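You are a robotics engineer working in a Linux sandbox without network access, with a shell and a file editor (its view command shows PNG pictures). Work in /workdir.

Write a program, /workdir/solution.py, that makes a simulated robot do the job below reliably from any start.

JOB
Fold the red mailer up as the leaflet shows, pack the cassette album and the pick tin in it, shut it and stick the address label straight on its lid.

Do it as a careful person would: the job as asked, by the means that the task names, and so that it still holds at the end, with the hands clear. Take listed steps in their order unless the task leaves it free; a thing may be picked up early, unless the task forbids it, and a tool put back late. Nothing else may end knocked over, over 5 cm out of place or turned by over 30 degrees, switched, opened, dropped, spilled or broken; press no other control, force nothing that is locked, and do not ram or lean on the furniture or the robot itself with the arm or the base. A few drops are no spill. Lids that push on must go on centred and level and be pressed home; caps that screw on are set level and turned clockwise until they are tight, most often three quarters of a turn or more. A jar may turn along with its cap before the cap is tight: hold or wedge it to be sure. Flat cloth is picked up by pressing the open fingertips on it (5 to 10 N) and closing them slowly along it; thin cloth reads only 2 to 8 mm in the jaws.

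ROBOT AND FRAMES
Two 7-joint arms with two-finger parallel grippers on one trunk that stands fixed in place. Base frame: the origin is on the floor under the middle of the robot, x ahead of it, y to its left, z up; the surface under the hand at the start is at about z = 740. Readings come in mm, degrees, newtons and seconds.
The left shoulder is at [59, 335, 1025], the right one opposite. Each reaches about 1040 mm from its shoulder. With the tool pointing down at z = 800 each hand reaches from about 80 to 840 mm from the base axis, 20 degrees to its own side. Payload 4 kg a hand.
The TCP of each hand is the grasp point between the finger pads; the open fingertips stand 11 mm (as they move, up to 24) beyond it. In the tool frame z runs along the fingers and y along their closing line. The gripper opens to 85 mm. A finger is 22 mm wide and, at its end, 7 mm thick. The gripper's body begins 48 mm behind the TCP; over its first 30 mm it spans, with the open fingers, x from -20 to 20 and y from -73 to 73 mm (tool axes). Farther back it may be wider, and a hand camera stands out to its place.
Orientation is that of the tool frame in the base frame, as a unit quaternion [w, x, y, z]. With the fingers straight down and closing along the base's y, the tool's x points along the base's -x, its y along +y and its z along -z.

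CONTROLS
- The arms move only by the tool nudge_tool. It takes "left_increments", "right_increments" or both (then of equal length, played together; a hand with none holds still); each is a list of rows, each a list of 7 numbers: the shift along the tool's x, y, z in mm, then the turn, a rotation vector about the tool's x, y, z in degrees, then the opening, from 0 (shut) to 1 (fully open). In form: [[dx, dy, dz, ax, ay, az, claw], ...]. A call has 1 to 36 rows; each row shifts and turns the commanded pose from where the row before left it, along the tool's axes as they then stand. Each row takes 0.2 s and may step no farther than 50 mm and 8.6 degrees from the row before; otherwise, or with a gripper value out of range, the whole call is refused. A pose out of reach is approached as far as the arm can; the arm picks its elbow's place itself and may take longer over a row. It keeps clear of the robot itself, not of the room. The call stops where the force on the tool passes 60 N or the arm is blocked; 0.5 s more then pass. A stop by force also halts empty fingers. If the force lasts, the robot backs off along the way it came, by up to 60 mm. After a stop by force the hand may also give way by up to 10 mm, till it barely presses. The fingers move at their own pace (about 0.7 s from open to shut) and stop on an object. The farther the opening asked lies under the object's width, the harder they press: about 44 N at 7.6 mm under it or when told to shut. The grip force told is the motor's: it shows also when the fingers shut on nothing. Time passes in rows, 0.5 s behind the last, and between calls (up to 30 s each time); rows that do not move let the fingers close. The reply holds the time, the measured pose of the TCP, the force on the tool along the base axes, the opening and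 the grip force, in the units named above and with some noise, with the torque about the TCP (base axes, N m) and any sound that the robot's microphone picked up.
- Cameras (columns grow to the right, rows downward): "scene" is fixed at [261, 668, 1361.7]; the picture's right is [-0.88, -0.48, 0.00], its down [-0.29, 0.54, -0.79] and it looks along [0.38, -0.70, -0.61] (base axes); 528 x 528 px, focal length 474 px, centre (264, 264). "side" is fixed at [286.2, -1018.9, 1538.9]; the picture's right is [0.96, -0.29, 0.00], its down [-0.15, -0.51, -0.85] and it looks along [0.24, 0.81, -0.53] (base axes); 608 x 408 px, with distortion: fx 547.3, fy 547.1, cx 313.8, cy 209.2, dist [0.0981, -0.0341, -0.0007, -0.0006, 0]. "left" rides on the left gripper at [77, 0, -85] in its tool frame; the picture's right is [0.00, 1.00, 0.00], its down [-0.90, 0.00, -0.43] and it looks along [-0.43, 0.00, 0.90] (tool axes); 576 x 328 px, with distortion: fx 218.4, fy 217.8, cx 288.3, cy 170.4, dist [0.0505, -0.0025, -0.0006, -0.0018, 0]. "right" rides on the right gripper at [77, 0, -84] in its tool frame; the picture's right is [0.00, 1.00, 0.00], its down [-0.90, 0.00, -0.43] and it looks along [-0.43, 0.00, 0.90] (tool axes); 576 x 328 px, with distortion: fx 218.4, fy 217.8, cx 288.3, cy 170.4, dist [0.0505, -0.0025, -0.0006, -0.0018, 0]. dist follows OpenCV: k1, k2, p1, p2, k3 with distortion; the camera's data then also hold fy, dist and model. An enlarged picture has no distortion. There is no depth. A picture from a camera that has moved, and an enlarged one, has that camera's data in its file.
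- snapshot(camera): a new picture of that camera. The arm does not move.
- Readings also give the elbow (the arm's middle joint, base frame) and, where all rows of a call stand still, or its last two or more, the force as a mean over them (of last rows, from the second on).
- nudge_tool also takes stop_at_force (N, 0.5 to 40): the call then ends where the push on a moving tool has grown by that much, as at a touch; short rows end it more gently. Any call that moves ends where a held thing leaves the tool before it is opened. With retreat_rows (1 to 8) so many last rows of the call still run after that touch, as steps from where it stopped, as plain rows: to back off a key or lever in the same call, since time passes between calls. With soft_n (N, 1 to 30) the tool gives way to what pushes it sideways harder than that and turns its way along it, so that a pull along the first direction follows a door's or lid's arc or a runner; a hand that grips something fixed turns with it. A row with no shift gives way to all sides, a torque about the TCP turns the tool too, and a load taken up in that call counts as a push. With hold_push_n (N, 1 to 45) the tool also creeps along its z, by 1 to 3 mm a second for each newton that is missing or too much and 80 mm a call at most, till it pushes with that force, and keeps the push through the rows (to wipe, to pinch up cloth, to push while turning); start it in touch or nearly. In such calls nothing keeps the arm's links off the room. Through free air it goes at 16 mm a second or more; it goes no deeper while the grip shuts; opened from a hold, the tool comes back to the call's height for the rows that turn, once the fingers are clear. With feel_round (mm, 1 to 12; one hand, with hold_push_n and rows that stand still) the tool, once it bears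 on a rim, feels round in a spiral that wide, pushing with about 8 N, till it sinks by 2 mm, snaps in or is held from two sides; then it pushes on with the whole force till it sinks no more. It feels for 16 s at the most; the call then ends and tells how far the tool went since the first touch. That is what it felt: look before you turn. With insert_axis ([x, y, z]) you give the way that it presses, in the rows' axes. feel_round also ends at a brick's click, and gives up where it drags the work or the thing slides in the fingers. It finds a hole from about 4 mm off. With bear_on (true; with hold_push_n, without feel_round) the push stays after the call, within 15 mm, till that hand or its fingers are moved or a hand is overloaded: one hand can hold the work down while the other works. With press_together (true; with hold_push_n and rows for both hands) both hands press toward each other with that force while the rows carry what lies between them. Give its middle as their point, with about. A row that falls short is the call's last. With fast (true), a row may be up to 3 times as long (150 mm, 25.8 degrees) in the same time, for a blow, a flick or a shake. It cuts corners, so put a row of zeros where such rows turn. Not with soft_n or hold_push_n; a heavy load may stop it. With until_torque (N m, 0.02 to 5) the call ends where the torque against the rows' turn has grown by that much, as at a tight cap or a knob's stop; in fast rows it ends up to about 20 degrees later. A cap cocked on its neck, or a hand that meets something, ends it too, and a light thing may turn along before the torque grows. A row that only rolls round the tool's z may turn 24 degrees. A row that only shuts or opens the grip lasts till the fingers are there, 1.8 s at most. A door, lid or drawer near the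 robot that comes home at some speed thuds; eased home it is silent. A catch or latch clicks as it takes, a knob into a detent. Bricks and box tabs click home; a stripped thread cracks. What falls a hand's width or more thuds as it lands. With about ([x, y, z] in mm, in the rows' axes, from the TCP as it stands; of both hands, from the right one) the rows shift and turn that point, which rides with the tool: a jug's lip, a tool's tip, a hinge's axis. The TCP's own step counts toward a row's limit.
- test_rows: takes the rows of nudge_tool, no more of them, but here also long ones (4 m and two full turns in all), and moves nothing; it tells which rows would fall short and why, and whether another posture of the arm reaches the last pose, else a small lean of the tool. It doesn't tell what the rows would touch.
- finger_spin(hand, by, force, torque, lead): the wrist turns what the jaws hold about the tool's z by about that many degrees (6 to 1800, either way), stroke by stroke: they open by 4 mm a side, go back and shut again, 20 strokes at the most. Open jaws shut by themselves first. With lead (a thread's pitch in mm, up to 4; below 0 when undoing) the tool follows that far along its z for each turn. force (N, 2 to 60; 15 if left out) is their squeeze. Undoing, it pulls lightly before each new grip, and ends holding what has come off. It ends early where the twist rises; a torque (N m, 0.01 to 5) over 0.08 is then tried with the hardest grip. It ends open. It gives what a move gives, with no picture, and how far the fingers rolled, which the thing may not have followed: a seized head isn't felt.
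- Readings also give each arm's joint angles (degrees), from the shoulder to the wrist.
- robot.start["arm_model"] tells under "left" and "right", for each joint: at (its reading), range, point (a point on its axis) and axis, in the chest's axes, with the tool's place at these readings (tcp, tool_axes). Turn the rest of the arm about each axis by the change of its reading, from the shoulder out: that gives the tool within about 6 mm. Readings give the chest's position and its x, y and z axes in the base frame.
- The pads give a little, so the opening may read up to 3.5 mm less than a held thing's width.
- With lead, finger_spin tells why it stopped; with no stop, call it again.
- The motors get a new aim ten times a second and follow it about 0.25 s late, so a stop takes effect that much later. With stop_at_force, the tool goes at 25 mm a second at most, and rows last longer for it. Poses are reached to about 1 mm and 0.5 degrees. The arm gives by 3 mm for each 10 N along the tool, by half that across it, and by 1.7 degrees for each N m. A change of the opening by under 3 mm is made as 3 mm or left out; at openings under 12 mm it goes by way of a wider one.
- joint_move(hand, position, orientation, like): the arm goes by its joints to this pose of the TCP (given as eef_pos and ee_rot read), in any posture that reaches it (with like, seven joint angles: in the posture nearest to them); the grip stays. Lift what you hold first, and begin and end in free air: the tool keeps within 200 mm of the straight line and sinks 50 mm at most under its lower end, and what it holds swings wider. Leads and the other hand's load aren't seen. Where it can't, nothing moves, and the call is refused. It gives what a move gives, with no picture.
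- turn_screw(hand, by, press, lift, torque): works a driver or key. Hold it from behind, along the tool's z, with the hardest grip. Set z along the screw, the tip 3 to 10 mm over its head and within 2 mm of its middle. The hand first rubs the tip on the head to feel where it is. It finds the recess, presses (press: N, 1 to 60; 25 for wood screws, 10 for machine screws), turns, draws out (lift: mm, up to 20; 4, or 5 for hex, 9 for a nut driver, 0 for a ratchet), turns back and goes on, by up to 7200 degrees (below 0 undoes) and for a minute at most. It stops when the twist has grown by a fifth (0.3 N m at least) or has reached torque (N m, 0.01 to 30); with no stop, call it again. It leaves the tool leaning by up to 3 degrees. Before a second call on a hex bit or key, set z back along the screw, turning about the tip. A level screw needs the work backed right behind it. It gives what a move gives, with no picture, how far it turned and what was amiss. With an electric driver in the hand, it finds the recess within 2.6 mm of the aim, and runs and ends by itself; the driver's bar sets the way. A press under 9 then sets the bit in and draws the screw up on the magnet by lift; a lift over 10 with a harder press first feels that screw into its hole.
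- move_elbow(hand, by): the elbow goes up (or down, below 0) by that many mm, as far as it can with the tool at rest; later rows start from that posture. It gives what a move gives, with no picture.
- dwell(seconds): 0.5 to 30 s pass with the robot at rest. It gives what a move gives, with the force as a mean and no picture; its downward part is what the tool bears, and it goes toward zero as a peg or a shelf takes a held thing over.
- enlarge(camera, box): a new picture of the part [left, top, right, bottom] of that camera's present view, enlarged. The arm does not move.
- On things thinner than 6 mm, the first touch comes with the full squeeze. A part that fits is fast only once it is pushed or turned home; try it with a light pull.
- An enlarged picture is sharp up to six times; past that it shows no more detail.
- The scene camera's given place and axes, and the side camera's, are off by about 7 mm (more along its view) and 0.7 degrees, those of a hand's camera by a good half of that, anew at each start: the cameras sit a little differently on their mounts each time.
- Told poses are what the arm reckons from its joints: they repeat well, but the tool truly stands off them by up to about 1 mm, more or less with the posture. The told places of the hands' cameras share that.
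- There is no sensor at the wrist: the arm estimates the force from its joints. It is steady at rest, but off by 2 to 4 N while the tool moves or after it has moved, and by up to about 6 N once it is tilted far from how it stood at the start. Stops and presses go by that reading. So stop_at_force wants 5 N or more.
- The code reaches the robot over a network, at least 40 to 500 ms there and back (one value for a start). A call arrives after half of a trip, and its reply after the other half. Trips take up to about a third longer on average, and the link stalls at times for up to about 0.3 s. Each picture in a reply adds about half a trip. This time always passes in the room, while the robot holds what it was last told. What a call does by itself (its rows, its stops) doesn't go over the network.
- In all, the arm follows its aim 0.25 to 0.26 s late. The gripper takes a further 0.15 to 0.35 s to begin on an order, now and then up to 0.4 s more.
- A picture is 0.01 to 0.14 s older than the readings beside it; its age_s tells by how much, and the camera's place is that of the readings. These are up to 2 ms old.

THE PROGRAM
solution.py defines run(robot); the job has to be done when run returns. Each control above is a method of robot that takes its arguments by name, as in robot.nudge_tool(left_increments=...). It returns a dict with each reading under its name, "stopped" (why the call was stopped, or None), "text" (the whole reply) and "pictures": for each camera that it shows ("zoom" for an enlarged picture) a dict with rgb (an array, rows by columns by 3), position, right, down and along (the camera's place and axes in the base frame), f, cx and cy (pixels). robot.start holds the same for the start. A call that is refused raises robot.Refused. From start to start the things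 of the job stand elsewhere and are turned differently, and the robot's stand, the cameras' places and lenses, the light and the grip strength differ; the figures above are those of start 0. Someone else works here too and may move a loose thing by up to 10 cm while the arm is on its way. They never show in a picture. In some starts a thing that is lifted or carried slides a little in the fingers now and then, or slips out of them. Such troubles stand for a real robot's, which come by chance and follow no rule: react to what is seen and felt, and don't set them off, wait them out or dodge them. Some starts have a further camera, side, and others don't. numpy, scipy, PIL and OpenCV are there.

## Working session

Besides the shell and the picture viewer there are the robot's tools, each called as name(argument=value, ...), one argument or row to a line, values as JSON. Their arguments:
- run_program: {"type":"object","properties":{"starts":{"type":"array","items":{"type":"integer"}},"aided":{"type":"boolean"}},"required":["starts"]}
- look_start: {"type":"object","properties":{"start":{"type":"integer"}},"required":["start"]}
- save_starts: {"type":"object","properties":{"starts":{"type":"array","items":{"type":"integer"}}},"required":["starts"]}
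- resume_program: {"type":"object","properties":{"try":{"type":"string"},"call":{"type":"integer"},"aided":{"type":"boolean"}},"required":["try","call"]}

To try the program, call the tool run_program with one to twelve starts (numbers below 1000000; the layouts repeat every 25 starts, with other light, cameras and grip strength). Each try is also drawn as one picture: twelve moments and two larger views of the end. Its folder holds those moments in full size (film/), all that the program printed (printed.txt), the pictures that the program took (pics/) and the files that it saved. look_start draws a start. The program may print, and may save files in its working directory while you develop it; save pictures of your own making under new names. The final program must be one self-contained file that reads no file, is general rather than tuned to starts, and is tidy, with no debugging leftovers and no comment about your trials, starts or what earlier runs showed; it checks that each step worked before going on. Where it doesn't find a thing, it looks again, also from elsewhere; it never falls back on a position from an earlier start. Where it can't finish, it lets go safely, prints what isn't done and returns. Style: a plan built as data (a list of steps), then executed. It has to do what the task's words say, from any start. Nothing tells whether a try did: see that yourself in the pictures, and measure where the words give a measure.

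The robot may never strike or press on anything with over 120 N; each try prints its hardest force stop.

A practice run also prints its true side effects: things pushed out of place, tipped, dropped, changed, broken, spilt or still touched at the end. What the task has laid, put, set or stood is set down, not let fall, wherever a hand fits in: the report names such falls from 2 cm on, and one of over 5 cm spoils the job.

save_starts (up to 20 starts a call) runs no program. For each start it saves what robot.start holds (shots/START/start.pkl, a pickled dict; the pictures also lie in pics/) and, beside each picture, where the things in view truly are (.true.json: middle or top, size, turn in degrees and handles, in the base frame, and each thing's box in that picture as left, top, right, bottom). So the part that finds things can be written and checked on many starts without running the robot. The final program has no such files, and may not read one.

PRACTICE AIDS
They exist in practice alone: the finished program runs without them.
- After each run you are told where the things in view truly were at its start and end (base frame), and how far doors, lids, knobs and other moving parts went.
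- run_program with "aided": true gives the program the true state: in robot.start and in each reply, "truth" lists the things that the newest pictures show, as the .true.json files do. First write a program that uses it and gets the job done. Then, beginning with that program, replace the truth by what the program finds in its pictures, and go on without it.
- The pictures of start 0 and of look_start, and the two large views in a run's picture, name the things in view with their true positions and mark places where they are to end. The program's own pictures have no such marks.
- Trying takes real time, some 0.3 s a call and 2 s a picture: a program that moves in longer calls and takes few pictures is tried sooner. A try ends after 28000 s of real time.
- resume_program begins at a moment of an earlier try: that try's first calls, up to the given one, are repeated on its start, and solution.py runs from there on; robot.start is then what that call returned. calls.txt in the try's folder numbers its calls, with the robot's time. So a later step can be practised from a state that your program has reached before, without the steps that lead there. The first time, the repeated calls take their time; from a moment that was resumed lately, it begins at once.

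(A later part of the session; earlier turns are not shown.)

```bash
cd /workdir && cat src/b_see.py
```

```text
from a_base import *


# ---------------------------------------------------------------------------------------------
# Shapes of the things
# ---------------------------------------------------------------------------------------------

def mirrored(half):
    return half + [(u, -v) for u, v in half[::-1]]


def mailer_panels():
    """Name: parent, a point on the crease, its axis and the outline, all in the flat blank."""
    panels = {
        'floor': (None, None, None, mirrored([(-54, 88), (54, 88)])),
        'front': ('floor', (-54, 0), Y, mirrored([(-54, 85), (-104, 85), (-104, 10.5), (-96.5, 7.5)])),
        'back': ('floor', (54, 0), -Y, mirrored([(54, 85), (105, 85)])),
        'lid': ('back', (105, 0), -Y, mirrored([(105, 76), (209, 76)])),
        'flap': ('lid', (209, 0), -Y, mirrored([(209, 72), (235, 71.5), (247, 65), (253, 52)])),
    }
    sides = (
        ('front ear', 'front', 85, [(-56, 85), (-56, 129.5), (-60.5, 133.5), (-86, 133.5), (-100, 109), (-102, 85)]),
        ('back ear', 'back', 85, [(57, 85), (57, 129.5), (61.5, 133.5), (86.5, 133.5), (100.5, 109), (102.5, 85)]),
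        ('wing', 'lid', 77, [(106, 76), (113, 89), (122, 99), (133, 107.5), (152, 118), (187.5, 118), (202.5, 76)]),
        ('outer', 'floor', 88.5, [(-55, 88), (-55, 139), (55, 139), (55, 88)]),
        ('ridge', '{} outer', 139.5, [(-50.5, 139), (-50.5, 146), (50.5, 146), (50.5, 139)]),
        ('inner', '{} ridge', 146, [(-50.5, 146), (-47.5, 193.5), (47.5, 193.5), (50.5, 146)]),
    )
    for side, s in SIDE.items():
        for name, parent, crease, outline in sides:
            panels[f'{side} {name}'] = (parent.format(side), (0, s * crease), s * X, [(u, s * v) for u, v in outline])
    return panels


PANELS = mailer_panels()


def fold(angles):
    """Where each panel of the flat blank has gone, with the creases at these angles."""
    frames = {}
    for name, (parent, point, axis, _) in PANELS.items():
        frames[name] = frames[parent] * hinge(vec(*point, 1.5), axis, angles.get(name, 0)) if parent else Frame()
    return frames


def rectangle(length, width, corner=0.0):
    arc = np.radians([0, 30, 60, 90] if corner else [0])
    quarter = [(length / 2 - corner + corner * np.cos(a), width / 2 - corner + corner * np.sin(a)) for a in arc]
    return mirrored(quarter + [(-u, v) for u, v in quarter[::-1]])


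def dotted(outline, spacing=4.0):
    corners = np.array(outline, float)
    points = []
    for a, b in zip(corners, np.roll(corners, -1, 0)):
        n = max(1, int(round(np.linalg.norm(b - a) / spacing)))
        points += [a + (b - a) * k / n for k in range(n)]
    return np.column_stack([points, np.zeros(len(points))])


PLACE = ('x', 'y', 'yaw')


def place(state):
    return on_table(*(state[key] for key in PLACE))


class Shape:
    """Flat faces of one colour.  A state (a dict of numbers) says where they are."""

    def __init__(self, colour, outlines, frames, thickness=0.0):
        self.colour, self.frames, self.thickness = colour, frames, thickness
        self.loops = [dotted(outline) for outline in outlines]
        self.starts = np.cumsum([0] + [len(loop) for loop in self.loops])
        self.next = np.concatenate([np.roll(np.arange(a, b), -1) for a, b in zip(self.starts, self.starts[1:])])

    def faces(self, state):
        """Points round the faces, and the faces' normals there."""
        frames = self.frames(state)
        return (np.vstack([f(loop) for f, loop in zip(frames, self.loops)]),
                np.repeat([f.axes[:, 2] for f in frames], np.diff(self.starts), 0))

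    def pixels(self, faces, view, fix=None):
        points, normals = faces
        facing = np.sign(np.sum((view.frame.origin - points) * normals, 1, keepdims=True))
        return view.project(points + normals * facing * self.thickness / 2, fix)

    def draw(self, pixels, size, scale=1.0):
        mask = np.zeros(size, np.uint8)
        for loop in np.split(pixels, self.starts[1:-1]):
            loop = loop[np.isfinite(loop[:, 0])]
            if len(loop) > 2:
                cv2.fillPoly(mask, [np.round(((loop + 0.5) * scale - 0.5) * 8).astype(np.int32)], 1, shift=3)
        return mask


def slab(colour, outline, frame, thickness=0.0):
    return Shape(colour, [outline], lambda state: [place(state) * Frame(state.get('z', 0) * Z) * frame], thickness)


MAILER = Shape('red', [panel[3] for panel in PANELS.values()],
               lambda state: [place(state) * f * Frame(1.5 * Z) for f in fold(state).values()], 3.0)
CASSETTE_STANDING = slab('yellow', rectangle(69, 109), Frame(34.5 * Z, rot(Y, -90)), 17.0)
CASSETTE_LYING = slab('yellow', rectangle(69, 109), Frame(17 * Z))
CASSETTE_PACKED = slab('not red', rectangle(69, 109), Frame(17 * Z))
TIN = slab('teal', rectangle(53, 83, 9), Frame(20 * Z))
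LABEL_ON_FEEDER = slab('white', rectangle(60, 90), Frame(75.5 * Z))
LABEL = Shape('white', [rectangle(60, 90)], lambda state: [place(state) * Frame(state['z'] * Z, rot(X, -state['slope']))])


# ---------------------------------------------------------------------------------------------
# Pictures
# ---------------------------------------------------------------------------------------------

class Camera:
    """What is learnt of a camera: how it really sits (shift and turn) and the table's colour in it."""

    def __init__(self, on_hand):
        self.fix = np.zeros(6)
        self.doubt = np.repeat([4.0, 0.5] if on_hand else [8.0, 0.8], 3)
        self.table = None


class View:
    """One picture, free of distortion, and which of its pixels the robot may hide."""

    COARSE = 0.5

    def __init__(self, camera, picture, balls):
        self.camera = camera
        self.focal = vec(picture['f'], picture.get('fy', picture['f']))
        self.centre = vec(picture['cx'], picture['cy']) - 0.5
        axes = np.column_stack([picture[key] for key in ('right', 'down', 'along')])
        self.frame = Frame(picture['position'], Rotation.from_matrix(axes).as_matrix())
        rgb = np.ascontiguousarray(picture['rgb'][..., :3], np.float32)
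        self.size = rgb.shape[:2]
        inside = np.ones(self.size, np.float32)
        if 'dist' in picture:
            matrix = np.array([[self.focal[0], 0, self.centre[0]], [0, self.focal[1], self.centre[1]], [0, 0, 1]])
            rgb, inside = (cv2.undistort(image, matrix, np.array(picture['dist'], float)) for image in (rgb, inside))
        self.rgb = cv2.GaussianBlur(rgb, (0, 0), 0.6) + 3
        self.inside = cv2.erode(inside, np.ones((5, 5)), borderValue=0) > 0.99
        self.hidden = self.covered(balls)
        if camera.table is None:
            camera.table = self.table_colour()
        self.rgb /= camera.table
        self.redness, self.blueness = (np.log(self.rgb[..., k] / self.rgb[..., 1]) for k in (0, 2))
        self.table = (np.hypot(self.redness, self.blueness) < 0.09) & (self.rgb[..., 1] > 0.4)
        self.trusted = self.inside & (self.table | ~self.hidden)
        self.paints = {}

    def project(self, points, fix=None):
        fix = self.camera.fix if fix is None else fix
        seen = (self.frame.local(points) - fix[:3]) @ turned(fix[3:])
        depth = np.where(seen[..., 2:] > 12, seen[..., 2:], np.nan)
        return seen[..., :2] / depth * self.focal + self.centre

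    def sample(self, image, pixels):
        pixels = np.nan_to_num(pixels, nan=-9).astype(np.float32)
        flat = pixels.reshape(len(pixels), -1, 2)
        values = cv2.remap(image.astype(np.float32), flat[..., 0], flat[..., 1], cv2.INTER_LINEAR)
        return values.reshape(pixels.shape[:-1] + image.shape[2:])

    def covered(self, balls):
        rows, columns = np.mgrid[1.5:self.size[0]:4, 1.5:self.size[1]:4]
        rays = np.dstack([(np.dstack([columns, rows]) - self.centre) / self.focal, np.ones_like(rows)])
        centres = self.frame.local(balls[:, :3])
        distance = np.linalg.norm(centres, axis=1)
        radius = balls[:, 3] + 0.015 * distance
        along = rays / np.linalg.norm(rays, axis=2, keepdims=True) @ centres.T
        hit = (along > 0) & (distance ** 2 - along ** 2 < radius ** 2) & (distance > 1.3 * radius)
        return cv2.resize(hit.any(2).astype(np.float32), self.size[::-1]) > 0.1

    def table_colour(self):
        grid = np.dstack([*np.mgrid[560:880:10, -450:450:10], np.full((32, 90), TABLE)])
        pixels = self.project(grid)
        colours = self.sample(self.rgb, pixels)[self.sample(self.inside & ~self.hidden, pixels) > 0.9]
        plain = colours[colours.max(1) < 1.6 * colours.min(1)]
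        if len(plain) < 100:
            raise Failed('the table is not in view')
        return np.median(plain[plain[:, 1] >= np.median(plain[:, 1])], 0)

    def paint(self, colour):
        """The pixels of a colour, a picture that fades evenly at its border, and a coarse map of votes."""
        if colour not in self.paints:
            red, green, blue = self.rgb.transpose(2, 0, 1)
            if colour == 'red':
                mask, level = (self.redness > 0.42) & (self.blueness > -0.25) & (red - green > 0.06), red - green
            elif colour == 'not red':
                mask, level = ~self.paint('red')[0] & (green > 0.3), green
            elif colour == 'teal':
                mask, level = (self.redness < -0.4) & (self.blueness < 0.3) & (green - red > 0.1), green - red
            elif colour == 'yellow':
                mask, level = (self.blueness < -0.33) & (np.abs(self.redness - 0.1) < 0.2) & (green - blue > 0.1), green - blue
            else:
                mask, level = (self.blueness > 0.06) & (np.abs(self.redness) < 0.15) & (blue > 0.95), blue
            if colour not in ('red', 'not red'):
                mask = hulls(mask)
            votes = np.where(mask & self.inside, 1.0, -1.0 * self.trusted).astype(np.float32)
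            self.paints[colour] = mask, level, cv2.resize(votes, None, fx=self.COARSE, fy=self.COARSE,
                                                          interpolation=cv2.INTER_AREA)
        return self.paints[colour]


def hulls(mask):
    """Fills out the blobs of a mask over the print on them."""
    mask = cv2.morphologyEx(mask.astype(np.uint8), cv2.MORPH_OPEN, np.ones((2, 2), np.uint8))
    mask = cv2.morphologyEx(mask, cv2.MORPH_CLOSE, np.ones((5, 5), np.uint8))
    for contour in cv2.findContours(mask, cv2.RETR_EXTERNAL, cv2.CHAIN_APPROX_SIMPLE)[0]:
        cv2.fillConvexPoly(mask, cv2.convexHull(contour), 1)
    return mask > 0


# ---------------------------------------------------------------------------------------------
# Fitting shapes to pictures
# ---------------------------------------------------------------------------------------------

def agreement(shape, state, views):
    """Coarse pixels of the shape's colour inside its outline, less those of other colours."""
    faces, total = shape.faces(state), 0.0
    for view in views:
        votes = view.paint(shape.colour)[2]
        total += float(np.sum(votes * shape.draw(shape.pixels(faces, view), votes.shape, view.COARSE)))
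    return total


def climb(shape, state, views, doubts, sizes=(1.0, 0.5, 0.25)):
    """Changes one number after the other, within about its doubt, while the agreement grows."""
    start, state = state, dict(state)

    def merit(trial):
        return agreement(shape, trial, views) - 6 * sum(((trial[k] - start[k]) / d) ** 2 for k, d in doubts.items())

    best = merit(state)
    for size in sizes:
        for _ in range(4):
            before = best
            for key, doubt in doubts.items():
                for step in (size * doubt, -size * doubt):
                    trial = {**state, key: state[key] + step}
                    score = merit(trial)
                    if score > best:
                        best, state = score, trial
                        break
            if best == before:
                break
    return state


def border(shape, faces, view, reach):
    """Compares a shape's outline with a picture.

    Returns the outline's points that should be seen, their outward directions, and how many
    pixels farther out the colour really ends (nan where it does not within reach).
    """
    pixels = shape.pixels(faces, view)
    drawn = shape.draw(pixels, view.size)
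    along = pixels[shape.next] - pixels
    with np.errstate(invalid='ignore', divide='ignore'):
        normal = along[:, ::-1] * [1, -1] / np.linalg.norm(along, axis=1, keepdims=True)
    middle = pixels + along / 2
    beside = view.sample(drawn, middle[:, None] + normal[:, None] * vec(-3.5, -2, 2, 3.5)[:, None])
    balance = beside[:, :2].mean(1) - beside[:, 2:].mean(1)
    normal *= np.sign(balance)[:, None]
    index = np.flatnonzero((np.abs(balance) > 0.9) & (view.sample(view.trusted, middle + 3 * normal) > 0.9))
    if not len(index):
        return index, np.zeros((0, 2)), np.zeros(0)
    offsets = np.arange(-reach - 3, reach + 4)
    line = middle[index, None] + normal[index, None] * offsets[:, None]
    mask, level, _ = view.paint(shape.colour)
    painted, trusted = view.sample(mask, line) > 0.5, view.sample(view.trusted, line) > 0.5
    ends = painted[:, 1:-5] & painted[:, 2:-4] & ~painted[:, 3:-3] & ~painted[:, 4:-2] & trusted[:, 5:-1]
    nearest = np.argmin(np.where(ends, np.abs(offsets[2:-4] + 0.5), 1e9), 1)
    rows = np.arange(len(index))
    profile = view.sample(level, line)[rows[:, None], nearest[:, None] + np.arange(6)]
    high, low = profile[:, :3].max(1, keepdims=True), profile[:, 3:].min(1, keepdims=True)
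    share = np.clip((profile - low) / np.maximum(high - low, 1e-3), 0, 1)
    falling = np.maximum.accumulate(share[:, ::-1], 1)[:, ::-1]
    miss = offsets[nearest] - 0.5 + falling.sum(1)
    return index, normal[index], np.where(ends[rows, nearest], miss, np.nan)


class Fit(namedtuple('Fit', 'state spread match count')):
    """A state, how unsure its numbers are, the share of the outline that fits, and its length."""

    @property
    def good(self):
        return self.match > 0.65 and self.count > 30

    @property
    def merit(self):
        return self.match ** 3 * self.count


def refine(shape, state, views, doubts, expected=None, calibrate=False, reaches=(10, 8, 6, 4, 3, 3)):
    """Lays a shape's outline on the border of its colour; may also find how the cameras really sit."""
    state, expected, keys = dict(state), expected or state, list(doubts)
    cameras = list({id(view.camera): view.camera for view in views}.values()) if calibrate else []
    prior = np.concatenate([[doubts[k] for k in keys]] + [camera.doubt for camera in cameras]) ** -2.0
    for reach in reaches:
        faces = shape.faces(state)
        nudged = [shape.faces({**state, key: state[key] + 0.1}) for key in keys]
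        away = np.concatenate([[state[k] - expected[k] for k in keys]] + [camera.fix for camera in cameras])
        normal, pull, misses = np.diag(prior), -prior * away, []
        for view in views:
            index, outward, miss = border(shape, faces, view, reach)
            misses.append(miss)
            moved = [shape.pixels(f, view) for f in nudged]
            base = shape.pixels(faces, view)
            for camera in cameras:
                moved += [shape.pixels(faces, view, camera.fix + 0.1 * e) if camera is view.camera else base
                          for e in np.eye(6)]
            change = (np.array(moved) - base) / 0.1
            slope = np.nan_to_num(np.sum((change[:, index] + change[:, shape.next[index]]) / 2 * outward, 2).T)
            miss = np.nan_to_num(miss, nan=1e3)
            weight = 0.25 * np.maximum(0, 1 - (miss / (reach + 0.5)) ** 2) ** 2 / (1 + (miss / (reach / 3)) ** 2)
            normal = normal + slope.T @ (slope * weight[:, None])
            pull = pull + slope.T @ (weight * miss)
        step = np.linalg.solve(normal, pull)
        for key, change in zip(keys, step):
            state[key] += change
        for camera, change in zip(cameras, step[len(keys):].reshape(-1, 6)):
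            camera.fix = camera.fix + change
    misses = np.nan_to_num(np.concatenate(misses), nan=9)
    spread = dict(zip(keys, np.sqrt(np.diag(np.linalg.inv(normal)))))
    return Fit(state, spread, float(np.mean(np.abs(misses) < 2)) if len(misses) else 0.0, len(misses))


def track(shape, expected, views, doubts):
    """Finds a shape near where it is expected."""
    return refine(shape, climb(shape, expected, views, doubts), views, doubts, expected)


def search(shape, known, views, turns, doubts):
    """Finds a shape anywhere on the table."""
    xs, ys = np.mgrid[400:1000:5, -650:650:5].astype(float)
    points = shape.faces({**known, 'x': 0, 'y': 0, 'yaw': 0})[0]
    middle, size = points.mean(0), np.ptp(points, axis=0)
    grid = np.dstack([xs, ys, np.full_like(xs, middle[2])])
    votes = 0
    for view in views:
        pixels = view.project(grid)
        mask = view.paint(shape.colour)[0]
        votes = votes + view.sample(np.where(mask, 1.0, -1.0 * view.trusted), pixels)
    blur = max(1.5, size[:2].min() / 20)
    votes = np.subtract(*(cv2.GaussianBlur(np.maximum(votes, 0), (0, 0), k * blur) for k in (1, 3)))
    wide = {'x': size.max() / 10, 'y': size.max() / 10, 'yaw': 10}
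    fits = []
    for _ in range(6):
        peak = np.unravel_index(np.argmax(votes), votes.shape)
        if fits and votes[peak] < 0.02:
            break
        guesses = [{**known, **dict(zip('xy', grid[peak] - rot(Z, yaw) @ middle)), 'yaw': yaw} for yaw in turns]
        for guess in sorted(guesses, key=lambda guess: -agreement(shape, guess, views))[:2]:
            fits.append(refine(shape, climb(shape, guess, views, wide), views, {**wide, **doubts}))
        votes[np.hypot(xs - xs[peak], ys - ys[peak]) < size.max() * 0.6] = 0
    return max(fits, key=lambda fit: fit.merit)


def table_edge(views):
    """The x of the table's near edge, as a line over y: its slope and its x at y = 0."""
    xs, ys = np.mgrid[400:640:1, -400:400:8].astype(float)
    found = []
    for view in views:
        pixels = view.project(np.dstack([xs, ys, np.full_like(xs, TABLE)]))
        table = view.sample(view.table, pixels) > 0.5
        free = view.sample(view.trusted & ~view.paint('red')[0], pixels) > 0.9
        level = view.sample(view.rgb[..., 2], pixels)
        for j in range(xs.shape[1]):
            runs = np.convolve(table[:, j], np.ones(25), 'valid') == 25
            i = int(np.argmax(runs))
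            if runs[i] and i > 12 and free[i - 12:i + 12, j].all() and level[i - 8, j] < 0.8 * level[i + 6, j]:
                profile = level[i - 8:i + 7, j]
                share = np.clip((profile - profile[:6].min()) / (profile[-1] - profile[:6].min()), 0, 1)
                found.append((ys[0, j], xs[i + 6, 0] + 0.5 - share.sum()))
    if len(found) < 20:
        raise Failed("the table's edge is not in view")
    y, x = np.array(found).T
    line = vec(0, np.median(x))
    for limit in (12, 5, 2.5):
        near = np.abs(x - np.polyval(line, y)) < limit
        line = np.polyfit(y[near], x[near], 1)
    return line
```

```bash
cd /workdir && cat src/c_job.py
```

```text
from b_see import *


# ---------------------------------------------------------------------------------------------
# What is known, and how it is kept up to date
# ---------------------------------------------------------------------------------------------

def block(frame, depth, width, height):
    """Points that fill a block standing on a frame."""
    spans = ((-depth / 2, depth / 2), (-width / 2, width / 2), (0, height))
    return frame(np.stack(np.meshgrid(*[np.linspace(a, b, int((b - a) / 9) + 2) for a, b in spans]), -1).reshape(-1, 3))


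def mailer_points(state):
    loops = np.split(MAILER.faces(state)[0], MAILER.starts[1:-1])
    return np.vstack([loop.mean(0) + (loop - loop.mean(0)) * k for loop in loops for k in (1, 0.65, 0.3)])


Thing = namedtuple('Thing', 'hand shapes doubts')
THINGS = {
    'cassette': Thing('left', (CASSETTE_STANDING, CASSETTE_LYING), {}),
    'tin': Thing('left', (TIN,), {}),
    'label': Thing('right', (LABEL_ON_FEEDER,), {'z': 3}),
}
BULK = {CASSETTE_STANDING: (0, 17, 109, 69), CASSETTE_LYING: (0, 69, 109, 17), TIN: (0, 53, 83, 20),
        LABEL_ON_FEEDER: (53, 122, 120, 76)}
OVERVIEWS = ((15, 5, 0), (35, 10, 90), (10, 20, -45))
MAILER_VIEWS = ((30, 25, 0), (45, 0, 45), (15, 35, 0), (40, 15, -30))


class Job:
    """The robot, its cameras and what is known of the things."""

    def __init__(self, robot):
        self.rig = Rig(robot)
        self.cameras = {name: Camera(name in SIDE) for name in robot.start['pictures']}
        self.mailer = {}
        self.things = {}
        self.edge = None
        self.label_heading = None
        self.label_aim = None

    @property
    def box(self):
        return place(self.mailer)

    def edge_at(self, y):
        return float(np.polyval(self.edge, y))

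    def edge_u(self, v=0.0):
        """Where the table ends under the mailer."""
        return self.edge_at(self.mailer['y'] + v) - self.mailer['x'] + v * np.radians(self.mailer['yaw'])

    def obstacles(self, but=()):
        return [block(place(state) * Frame(BULK[shape][0] * X), *BULK[shape][1:])
                for name, (shape, state) in self.things.items() if name not in but]

    def room(self, hand, but=()):
        mailer = [mailer_points(self.mailer)] if self.mailer else []
        return Room(self.obstacles(but) + mailer, self.rig.balls(OTHER[hand]))

    # Moving

    def move(self, paths, frame=None, **options):
        """Moves the hands along paths that are given in a frame, the mailer's if none is named."""
        frame = frame or self.box
        stopped = self.rig.move({hand: [frame * pose for pose in path] for hand, path in paths.items()}, **options)
        if stopped:
            raise Failed(stopped)

    def go(self, hand, path, frame=None, **options):
        self.move({hand: path}, frame, **options)

    def feel(self, hand, path, **options):
        """Moves along a path, in the base frame, as far as a touch.  Returns whether there was one."""
        return bool(self.rig.move({hand: path}, stop_at_force=9, **options))

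    def carry(self, hand, path, **options):
        """Carries a thing along a path in the base frame.  Returns whether it got to the end."""
        return not self.rig.move({hand: path}, carrying=True, **options)

    def grip(self, hand, gap):
        self.go(hand, [self.rig.told[hand].jaws(gap)], Frame())

    def pinch(self, hand, what, thinnest, thickest):
        """Shuts the fingers on card.  They halt at a firm touch, so card that stood askew takes another go."""
        for _ in range(3):
            self.grip(hand, 0)
            if self.rig.gap(hand) < thickest:
                break
            self.grip(hand, self.rig.gap(hand) + 8)
        if not thinnest < self.rig.gap(hand) < thickest:
            raise Failed(f'the {what} is not in the fingers')

    def reach(self, hand, path, frame=None):
        """Brings a free hand to the start of a path, clear of the things, in a posture that suits the path."""
        rig, room = self.rig, self.room(hand)
        path = [(frame or self.box) * pose for pose in path]
        ease = rig.ease(hand, room.route(rig.told[hand], path[0]) + path)[0]
        if ease < 15:
            home = rig.home(hand, path[0].axes)
            postures = rig.arms[hand].postures(home)
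            eases = rig.ease(hand, room.route(home, path[0]) + path, postures) if len(postures) else np.zeros(0)
            order = np.argsort(np.abs(postures - rig.joints(hand)).max(1) / 40 - eases)
            better = postures[order][eases[order] > ease + 3]
            if len(better):
                rig.move({hand: room.route(rig.told[hand], rig.home(hand, rig.told[hand].axes))[1:]})
                rig.swing(hand, home, better[:12:2])
        self.go(hand, room.route(rig.told[hand], path[0])[1:] + path[:1], Frame())
        if not rig.settle(hand):
            self.go(hand, path[:1], Frame())
            rig.settle(hand)

    def approach(self, paths):
        """Brings hands to the starts of paths at the mailer while it lies loose, and follows it if it is moved."""
        for looks_left in (2, 1, 0):
            for hand, path in paths.items():
                self.reach(hand, path)
            if not looks_left or self.is_still_there(MAILER, self.mailer, [self.see(hand) for hand in paths]):
                return
            self.measure(SIDE)

    def easiest(self, hand, paths):
        """Of some paths in the base frame, the key of the first one that an arm follows with ease."""
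        def ease(key):
            postures = self.rig.arms[hand].postures(paths[key][0])
            return min(9, max(self.rig.ease(hand, paths[key], postures))) if len(postures) else -99

        return max(paths, key=ease)

    def park(self, hand):
        self.reach(hand, [self.rig.home(hand, gap=85)], Frame())

    # Looking

    def see(self, camera):
        picture = self.rig.robot.snapshot(camera=camera)['pictures'][camera]
        return View(self.cameras[camera], picture, np.vstack([self.rig.balls(hand) for hand in SIDE]))

    def look(self, hand, point, distance, axes):
        """A picture of a point, from as near to that distance as there is room for."""
        room = self.room(hand)
        poses = [watching(point, axes, distance + more) for more in (0, 30, 60, 100)]
        self.reach(hand, [max(poses, key=lambda pose: min(30, room.clearance(hand_balls(pose))))], Frame())
        return self.see(hand)

    def measure(self, hands, doubts=None, slack=5.0):
        """Finds the mailer anew, and the angles of the creases that are in doubt."""
        doubts = {'x': slack, 'y': slack, 'yaw': slack / 2, **(doubts or {})}
        spots = [(hand, angles) for angles in MAILER_VIEWS for hand in hands]
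        for pair in zip(spots[::2], spots[1::2]):
            views = [self.look(hand, self.box((30, 0, 30)), 330, lean(hand, *angles)) for hand, angles in pair]
            fit = track(MAILER, self.mailer, views, doubts)
            if not fit.good:
                rough = search(MAILER, self.mailer, views, range(-60, 61, 15), doubts)
                fit = max(fit, track(MAILER, rough.state, views, doubts), key=lambda f: f.match)
            if fit.good:
                self.mailer = fit.state
                return fit
        raise Failed('the mailer is not seen as it should be')

    def is_still_there(self, shape, state, views):
        """A last check before a thing is touched."""
        fit = track(shape, state, views, {'x': 2, 'y': 2, 'yaw': 1})
        moved = [abs(fit.state[key] - state[key]) for key in PLACE]
        return fit.match > 0.5 and fit.count > 20 and np.all(np.less(moved, (6, 6, 3)))

    def find(self, name, views=()):
        """Looks closely at a thing; where it is not, searches the table for it."""
        hand, shapes, doubts = THINGS[name]
        for spot in ((700, 280), (620, 100), (780, 350), (600, 420), None):
            if views:
                fits = {shape: search(shape, dict.fromkeys(doubts, 0), views, range(-75, 90, 30), doubts) for shape in shapes}
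                shape = max(fits, key=lambda shape: fits[shape].merit)
                self.things[name] = shape, fits[shape].state
            shape, state = self.things[name]
            state = {**state, 'yaw': wrap(state['yaw'], 180)}
            middle = shape.faces(state)[0].mean(0)
            facing = rot(Z, np.clip(state['yaw'], -30, 30))
            views = [self.look(hand, middle, 260, facing @ lean(hand, *angles)) for angles in ((-5, 25, 0), (25, 20, 0))]
            fit = track(shape, state, views, {'x': 10, 'y': 10, 'yaw': 8, **doubts})
            if fit.good:
                self.things[name] = shape, {**fit.state, 'yaw': wrap(fit.state['yaw'], 180)}
                return self.things[name]
            if spot:
                views.append(self.look(hand, vec(spot[0], SIDE[hand] * spot[1], TABLE), 420, lean(hand, 10, 15)))
        del self.things[name]
        raise Failed(f'the {name} is not to be found')


def set_down(job, hand):
    """If a hand still carries something thick, lowers it till it touches."""
    pose = job.rig.told[hand]
    if job.rig.gap(hand) > max(14, pose.gap + 4):
        job.feel(hand, [pose.moved(0, 0, TABLE - pose.tip[2])], mm=5)


def let_go(job):
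    """Opens both hands and draws them back."""
    rig = job.rig
    for hand in SIDE:
        set_down(job, hand)
        pose = rig.told[hand].jaws(min(85, rig.gap(hand) + 12))
        rig.move({hand: [pose] * 3})
        job.feel(hand, [pose.backed(90), pose.backed(90).moved(0, 0, 60)], mm=10)


def survey(job):
    """Finds the blank and, by its known outline, how the cameras really sit; then the other things."""
    job.mailer, job.things = {}, {}
    job.move({hand: [job.rig.home(hand, gap=85)] for hand in SIDE}, Frame())
    for camera in job.cameras.values():
        camera.fix = np.zeros(6)
    views = [job.see(name) for name in job.cameras]
    state = search(MAILER, dict.fromkeys(PANELS, 0.0), views, range(-60, 61, 15), {}).state
    for hand in SIDE:
        views += [job.look(hand, place(state)((60, 0, 0)), 410, lean(hand, *angles)) for angles in OVERVIEWS]
        job.park(hand)
    doubts = {'x': 20, 'y': 20, 'yaw': 5}
    job.mailer = refine(MAILER, state, views, doubts, calibrate=True, reaches=(12, 8, 6, 4, 3, 3, 2, 2)).state
    near = [view for view in views if view.camera in (job.cameras['left'], job.cameras['right'])]
    if not all(refine(MAILER, job.mailer, [view], {'x': 0.1}, reaches=(3,)).good for view in near[2:]):
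        raise Failed('the blank is not seen alike in all pictures')
    job.edge = table_edge(near)
    for name in THINGS:
        job.find(name, views)
```

```bash
cd /workdir && cat src/d_fold.py
```

```text
from c_job import *


# ---------------------------------------------------------------------------------------------
# Folding.  Paths are given in the mailer's frame.  A crease springs back by about two fifths,
# so it is bent well past where it is to stay and held there for a while.
# ---------------------------------------------------------------------------------------------

OVERHANG = 11.0
ROCK = 24.0


def on_panel(name, u, v, angles):
    """A point of the blank's underside, and the way to push there to fold it on."""
    frame = fold(angles)[name]
    return frame((u, v, 0)), frame.axes[:, 2]


def pushing(axes, name, u, v, angles):
    return touching(axes, *on_panel(name, u, v, angles))


def on_floor(axes, u, v):
    return touching(axes, vec(u, v, 3), -Z)


def work_spot(job):
    """A place at the table's edge where the blank and the hands have room."""
    swept = [sweep(path).reshape(-1, 4) for path in (fork_path(-OVERHANG) + bending_path(40, 115), clamp_path(),
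                                                     *map(ears_path, SIDE),
                                                     *(sum(side_path(hand, -OVERHANG), []) for hand in SIDE))]
    blank = mailer_points({'x': 0, 'y': 0, 'yaw': 0}) - TABLE * Z
    balls = np.vstack(swept + [np.column_stack([blank, np.full(len(blank), 2)])])
    room = Room(job.obstacles())
    spots = [vec(job.edge_at(y) + OVERHANG, y, 0) for y in range(-130, 131, 10)]
    return max(spots, key=lambda spot: min(30, room.clearance(balls + [*spot[:2], TABLE, 0])) - abs(spot[1]) / 15)


def drag_route(job, goal):
    """Places (x, y, yaw) by which the flat blank gets to a goal without pushing anything."""
    start = vec(*(job.mailer[key] for key in PLACE))
    room = Room(job.obstacles())
    blank = mailer_points({'x': 0, 'y': 0, 'yaw': 0})[::2] - TABLE * Z

    def route(share):
        via = start + (goal - start) * share
        return [a + (b - a) * t for a, b in ((start, via), (via, goal)) for t in np.linspace(0.125, 1, 8)]

    def crowding(spots):
        return sum(max(0, 20 - room.tree.query(on_table(*spot)(blank))[0].min()) ** 2 for spot in spots)

    return min((route(vec(a, b, c)) for a in (0.5, 1, 0.2) for b in (0.5, 0, 1) for c in (0.5, 0, 1)), key=crowding)


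def is_at_edge(job, slack=1.0):
    return abs(job.edge_u() + OVERHANG) < 4 * slack and abs(job.mailer['yaw']) < 2 * slack


def drag_blank(job):
    """Slides the blank, under a finger on each side wall, till its front wall hangs over the table's edge."""
    goal = work_spot(job)
    fingers = {hand: on_floor(lean(hand, 8), 20, SIDE[hand] * 113) for hand in SIDE}
    job.measure(SIDE)
    for _ in range(5):
        if is_at_edge(job) and abs(job.mailer['y'] - goal[1]) < 8:
            return
        job.approach({hand: [pose.backed(110).opened(85), pose] for hand, pose in fingers.items()})
        job.move({hand: [pose.backed(60), pose.moved(0, 0, 12), pose.moved(0, 0, 12)] for hand, pose in fingers.items()}, mm=15)
        job.move({hand: [pose.moved(0, 0, -8)] for hand, pose in fingers.items()}, mm=4)
        lag = np.clip(goal - [job.mailer[key] for key in PLACE], (-2, -2, -0.7), (2, 2, 0.7))
        route = [on_table(*spot) for spot in drag_route(job, goal + lag)]
        job.move({hand: [frame * pose.moved(0, 0, -8) for frame in route] for hand, pose in fingers.items()}, Frame(), mm=5, deg=1.5)
        job.mailer.update(zip(PLACE, goal + lag))
        job.move({hand: [pose.moved(0, 0, 12)] for hand, pose in fingers.items()}, mm=5)
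        job.move({hand: [pose.backed(100)] for hand, pose in fingers.items()})
        job.measure(SIDE)
    if not is_at_edge(job, 1.5):
        raise Failed("the blank does not come to the table's edge")


def approach_at_edge(job, paths):
    job.approach(paths)
    if not is_at_edge(job, 2.5):
        raise Failed("the blank has been moved from the table's edge")


def start_over(job):
    let_go(job)
    drag_blank(job)


def raise_front_wall(job):
    """One hand pins the floor; the other hooks under the front wall and bends it far over."""
    axes = lean('right', 0, 25)
    pin = on_floor(lean('left', 35), 15, 20)

    def wall(angle):
        if angle < 65:
            return Pose(on_panel('front', -104, -18, {'front': angle})[0] + axes @ vec(11, 0, 18), axes)
        return pushing(axes, 'front', -89, -18, {'front': angle})

    under = [Pose(vec(-125, -18, z), axes) for z in (90, -22)]
    bend = [wall(angle) for angle in range(0, 161, 10)]
    approach_at_edge(job, {'left': [pin.backed(80), pin], 'right': under + bend})
    job.go('left', [pin.moved(0, 0, 12)])
    job.go('left', [pin.moved(0, 0, -14)], mm=4)
    job.go('right', under[1:])
    job.go('right', bend, mm=8)
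    job.rig.wait(25)
    job.go('right', [wall(angle) for angle in range(130, 49, -20)] + [Pose(vec(-110, -40, 90), axes)])
    job.go('left', [pin.moved(0, 2, 12)], mm=6)
    job.go('left', [pin.backed(100)])
    job.mailer.update({'front': 87, 'left front ear': -16, 'right front ear': -16, 'x': job.mailer['x'] + 4})
    job.measure(SIDE, {'front': 15, 'left front ear': 8, 'right front ear': 8})
    if job.mailer['front'] < 70:
        raise Failed('the front wall does not stay up')


def rocked(edge_u, angle):
    """The mailer tipped over the table's edge."""
    return hinge(vec(edge_u + 4, 0, 0), -Y, angle)


def fork(back, gap, out=0.0):
    """The left hand's fingers either side of the lid's left wing."""
    angles = {'back': back, 'lid': -8 * min(1, back / 45), 'left wing': np.interp(back, [0, 45, 140], [24, 15, -8])}
    return fold(angles)['left wing'] * Pose(vec(165, 92 + out, 1.5), aim(-Y, X), gap)


def fork_path(edge_u):
    """The fingers take the wing of the tipped blank, and keep it up while the floor comes down."""
    way_in = [fork(0, 56, 60).moved(0, 0, 40), fork(0, 56, 60), fork(0, 56)]
    return ([rocked(edge_u, ROCK) * pose for pose in way_in]
            + [rocked(edge_u, ROCK * (1 - t)) * fork(40 * t, 6) for t in np.linspace(0, 1, 9)])


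def bending_path(start, far):
    return [fork(back, 6) for back in np.linspace(start, far, 14)]


def clamp_path():
    """The left hand comes astride the back wall's left end, shuts on it and bears down.

    It holds the wall a little short of upright, so that the inner wall can pass the lid's wing.
    """
    pose = Pose(vec(54, 72, 13), lean('left', 62, 0, 90))
    path = ([pose.moved(6, 100, 60).opened(60), pose.moved(6, 85, 6).opened(60), pose.moved(6, 0, 6).opened(60)]
            + [pose.moved(gap / 7 - 3, 0, 3).opened(gap) for gap in (45, 35, 25, 15, 8, 0, 0, 0)] + [pose.moved(-4, 0, -8)])
    return [fold({'back': -6})['back'] * pose for pose in path]


def bend_back_wall(job, start, far, seconds):
    """The left hand, which has the wing, leads the lid over and back, and lets go."""
    rest = 0.46 * far
    job.go('left', bending_path(start, far) + [fork(far, 1)] * 4, mm=15, deg=5)
    job.rig.wait(seconds)
    job.go('left', bending_path(far, rest + 5) + [fork(rest + 5, gap) for gap in (15, 30, 45)] + [fork(rest + 5, 45, 80)], mm=15)
    job.mailer.update({'back': rest, 'left wing': 6})
    job.measure(['left'], {'front': 4, 'back': 10, 'lid': 5, 'left wing': 6}, slack=9)


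def lift_lid(job):
    """The right hand tips the lid off the table and then pins the floor; the left hand keeps the lid up."""
    edge = job.edge_u()

    def pressing(rock, u, forward):
        axes = lean('right', 0, forward)
        return Pose(rocked(edge, rock)((u, 0, 3)) - 11 * axes[:, 0], axes)

    tipping = [pressing(rock, -45, rock + 3) for rock in np.linspace(0, ROCK, 6)]
    lowering = [pressing(ROCK * (1 - t), 4, 30) for t in np.linspace(0, 1, 9)]
    lead = fork_path(edge)
    approach_at_edge(job, {'left': lead + bending_path(40, 115), 'right': [tipping[0].moved(0, 0, 80)] + tipping + lowering})
    job.go('right', [tipping[0].moved(0, 0, 5)], mm=20)
    job.go('right', tipping, mm=2, deg=3)
    job.go('left', lead[1:3], mm=15)
    job.go('left', [lead[2].opened(gap) for gap in (45, 30, 15, 8, 2, 2, 2)])
    if job.rig.gap('left') < 2.4:
        raise Failed("the lid's wing is not in the fingers")
    job.go('right', [tipping[-1].backed(15), lowering[0].moved(0, 0, 12), lowering[0].moved(0, 0, 1)], mm=10)
    job.move({'left': lead[3:], 'right': lowering + [lowering[-1].moved(0, 0, -12)]}, mm=4, deg=4)
    bend_back_wall(job, 40, 105, 1)


def raise_back_wall(job):
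    start = job.mailer['back'] + 4
    way_in = [fork(start, 45, 70), fork(start, 45)]
    job.reach('left', way_in + bending_path(start, 118))
    job.go('left', way_in[1:] + [fork(start, gap) for gap in (30, 15, 6)], mm=15)
    bend_back_wall(job, start, 118, 25)
    if job.mailer['back'] < 47:
        raise Failed('the back wall does not stay up')


def clamp_back_wall(job):
    """The left hand takes over from the right one, and holds the back wall upright too."""
    path = clamp_path()
    job.reach('left', path)
    job.go('left', path[1:3], mm=15)
    job.go('left', path[3:], mm=4)
    if not 2 < job.rig.gap('left') < 6:
        raise Failed('the back wall is not in the fingers')
    pin = job.rig.told['right']
    job.go('right', [pin.moved(0, 0, 16)], Frame(), mm=5)
    job.go('right', [pin.moved(-10, 0, 80), pin.moved(-50, -40, 130)], Frame())
    job.mailer.update({'back': 85, 'lid': 0})
    job.measure(['right'], {'front': 4, 'back': 3, 'lid': 4})


def ear(hand, end, wall, angle):
    axes, u = (lean(hand, 50, 10), 70) if end == 'back' else (lean(hand, 44), -70)
    return pushing(axes, f'{hand} {end} ear', u, SIDE[hand] * 117, {end: wall, f'{hand} {end} ear': angle})


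def ears_path(hand):
    return [ear(hand, end, 87, angle) for end in ('front', 'back') for angle in (-30, 30, 90)]


def fold_ears(job, hand):
    """Bends both ears of one side far in, one after the other."""
    s, axes = SIDE[hand], lean(hand, 46)
    ways_in = {'front': [(-110, 135, 80), (-110, 120, 30)], 'back': [(-30, 165, 30), (95, 165, 30)]}
    job.reach(hand, [Pose(vec(-110, s * 135, 80), axes)] + ears_path(hand))
    for end, way in ways_in.items():
        wall = np.clip(job.mailer[end] - 3 * (end == 'front'), 75, 90)
        job.go(hand, [Pose(vec(u, s * v, z), axes) for u, v, z in way])
        job.go(hand, [ear(hand, end, wall, angle) for angle in np.linspace(job.mailer[f'{hand} {end} ear'] - 25, 162, 17)], mm=10)
        job.rig.wait(10)
        job.go(hand, [ear(hand, end, wall, angle) for angle in range(130, 49, -20)])
        job.mailer[f'{hand} {end} ear'] = 92
    job.go(hand, [Pose(vec(20, s * 170, 80), axes)])
    job.measure([hand], {'front': 4, f'{hand} front ear': 12, f'{hand} back ear': 12})


def square_front_wall(job):
    """Pushes the front wall quite upright, so that its ear lies low."""
    axes = lean('right', 0, 25)
    path = [Pose(vec(-100, -40, 90), axes)] + [pushing(axes, 'front', -89, -30, {'front': a}) for a in (55, 70, 80, 90, 94)]
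    job.reach('right', path)
    job.go('right', path[1:2])
    job.go('right', path[2:], mm=5)
    job.go('right', path[1::-1])
    job.mailer['front'] = 90


def rolling(hand, outer, rolled, out, gap=None, u=-10.0, turn=0.0, at=34.0):
    """The inner finger on the inner wall, which is rolled over so far; without a gap, the other backs the outer wall."""
    s = SIDE[hand]
    axes = rot(Z, s * turn) @ lean(hand, out)
    inward = -s * axes[:, 1]
    angles = {f'{hand} outer': outer, f'{hand} ridge': 0.52 * rolled, f'{hand} inner': 0.48 * rolled}
    if outer + rolled < 90 - out:
        finger = on_panel(f'{hand} inner', u, s * 196, angles)[0] + 20 * axes[:, 2] - 13 * inward
    else:
        point, normal = on_panel(f'{hand} inner', u, s * (146 + at), angles)
        outline = np.array([[0, 0, 0], [0, -s * 7, 0], [0, -s * 13, -6.5]]) @ axes.T
        finger = point - normal * max(outline @ normal)
    if gap is None:
        point, normal = on_panel(f'{hand} outer', u, s * 120, angles)
        gap = (finger - point) @ normal / (inward @ normal)
    return Pose(finger - inward * gap / 2, axes, gap)


def astride(hand, gap, z, outer=90.0):
    """Fingers either side of a side wall, the outer one at its outer face."""
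    return Pose(vec(-10, SIDE[hand] * (outer - max(gap, 9.5) / 2), z), lean(hand), gap)


def side_path(hand, edge_u):
    """The way under the side panel's tip, its lifting, and the rolling of the inner wall."""
    lift = []
    for angle in range(0, 66, 5):
        early = 1 - np.clip((angle - 15) / 40, 0, 1)
        lift.append(rolling(hand, angle, 0.92 * angle, 38, 40, -10 + (edge_u - 6) * early, 15 * early, 30))
    way_in = [lift[0].moved(-10, SIDE[hand] * 45, 110), lift[0].moved(-10, SIDE[hand] * 45, -5), lift[0].moved(0, 0, -5)]
    roll = [rolling(hand, *stage) for stage in ((72, 70, 38, 44), (80, 80, 38, 44), (87, 90, 38, 44), (88, 105, 32),
                                                (88, 120, 24), (88, 135, 16), (89, 150, 9))]
    return way_in, lift, roll


def fold_side(job, hand):
    """Lifts the outer wall, rolls the inner wall over the ears and presses its tabs home."""
    way_in, lift, roll = side_path(hand, job.edge_u(SIDE[hand] * 190))
    down = [astride(hand, 30, 20), astride(hand, 33, 12), astride(hand, 33, 6)]
    job.reach(hand, way_in + lift + roll + down)
    job.go(hand, way_in[1:])
    job.go(hand, lift, mm=8)
    job.go(hand, roll, mm=5, deg=3)
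    job.go(hand, down, mm=3, deg=3)
    job.rig.heard = ''
    job.go(hand, [astride(hand, gap, 6) for gap in (28, 24, 20, 16, 12, 7, 3, 0, 0, 0)])
    job.go(hand, [astride(hand, 14, 6), astride(hand, 20, 6), astride(hand, 24, 6, 93), astride(hand, 24, 70, 93)])
    for u in (-10, 5, -20):
        ridge = Pose(vec(u, SIDE[hand] * 82, 54), lean(hand))
        job.go(hand, [ridge.moved(0, 0, 16)] * 3)
        job.go(hand, [ridge.moved(0, 0, -14)], mm=3)
        job.go(hand, [ridge.moved(0, 0, 4)], mm=6)
        if job.rig.heard.count('click') >= 2:
            break
    job.go(hand, [ridge.moved(0, 0, 50)])
    job.mailer.update({f'{hand} {panel}': 90 for panel in ('front ear', 'back ear', 'outer', 'ridge', 'inner')})
    job.measure([hand], {'front': 3, 'back': 3, 'lid': 4, f'{hand} outer': 10})
    if 'click' not in job.rig.heard and job.mailer[f'{hand} outer'] < 84:
        raise Failed(f'the {hand} wall does not stay up')


def hold_wall(job, hand):
    """Pinches a finished side wall and bears down on it."""
    above = Pose(vec(-10, SIDE[hand] * 85.2, 85), lean(hand), 30)
    wall = above.moved(0, 0, -60)
    job.reach(hand, [above, wall])
    job.go(hand, [wall], mm=15)
    job.go(hand, [wall.opened(gap) for gap in (20, 14, 8, 0, 0, 0)] + [wall.opened(0).moved(0, 0, -4)])
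    if not 6 < job.rig.gap(hand) < 13:
        raise Failed(f'the {hand} wall is not in the fingers')


def change_hands(job):
    """The right hand takes over the holding from the left one."""
    hold_wall(job, 'right')
    clamp = job.rig.told['left'].moved(0, 0, 5)
    job.go('left', [clamp.opened(gap) for gap in (0, 10, 20, 30, 30)], Frame())
    loose = Pose(vec(54, 72, 21), lean('left', 62, 0, 90), 30)
    job.go('left', [loose, loose.moved(0, 85, 0), loose.moved(0, 110, 72)], mm=15)
    job.measure(['left'], {'front': 4, 'back': 8, 'lid': 4})
```

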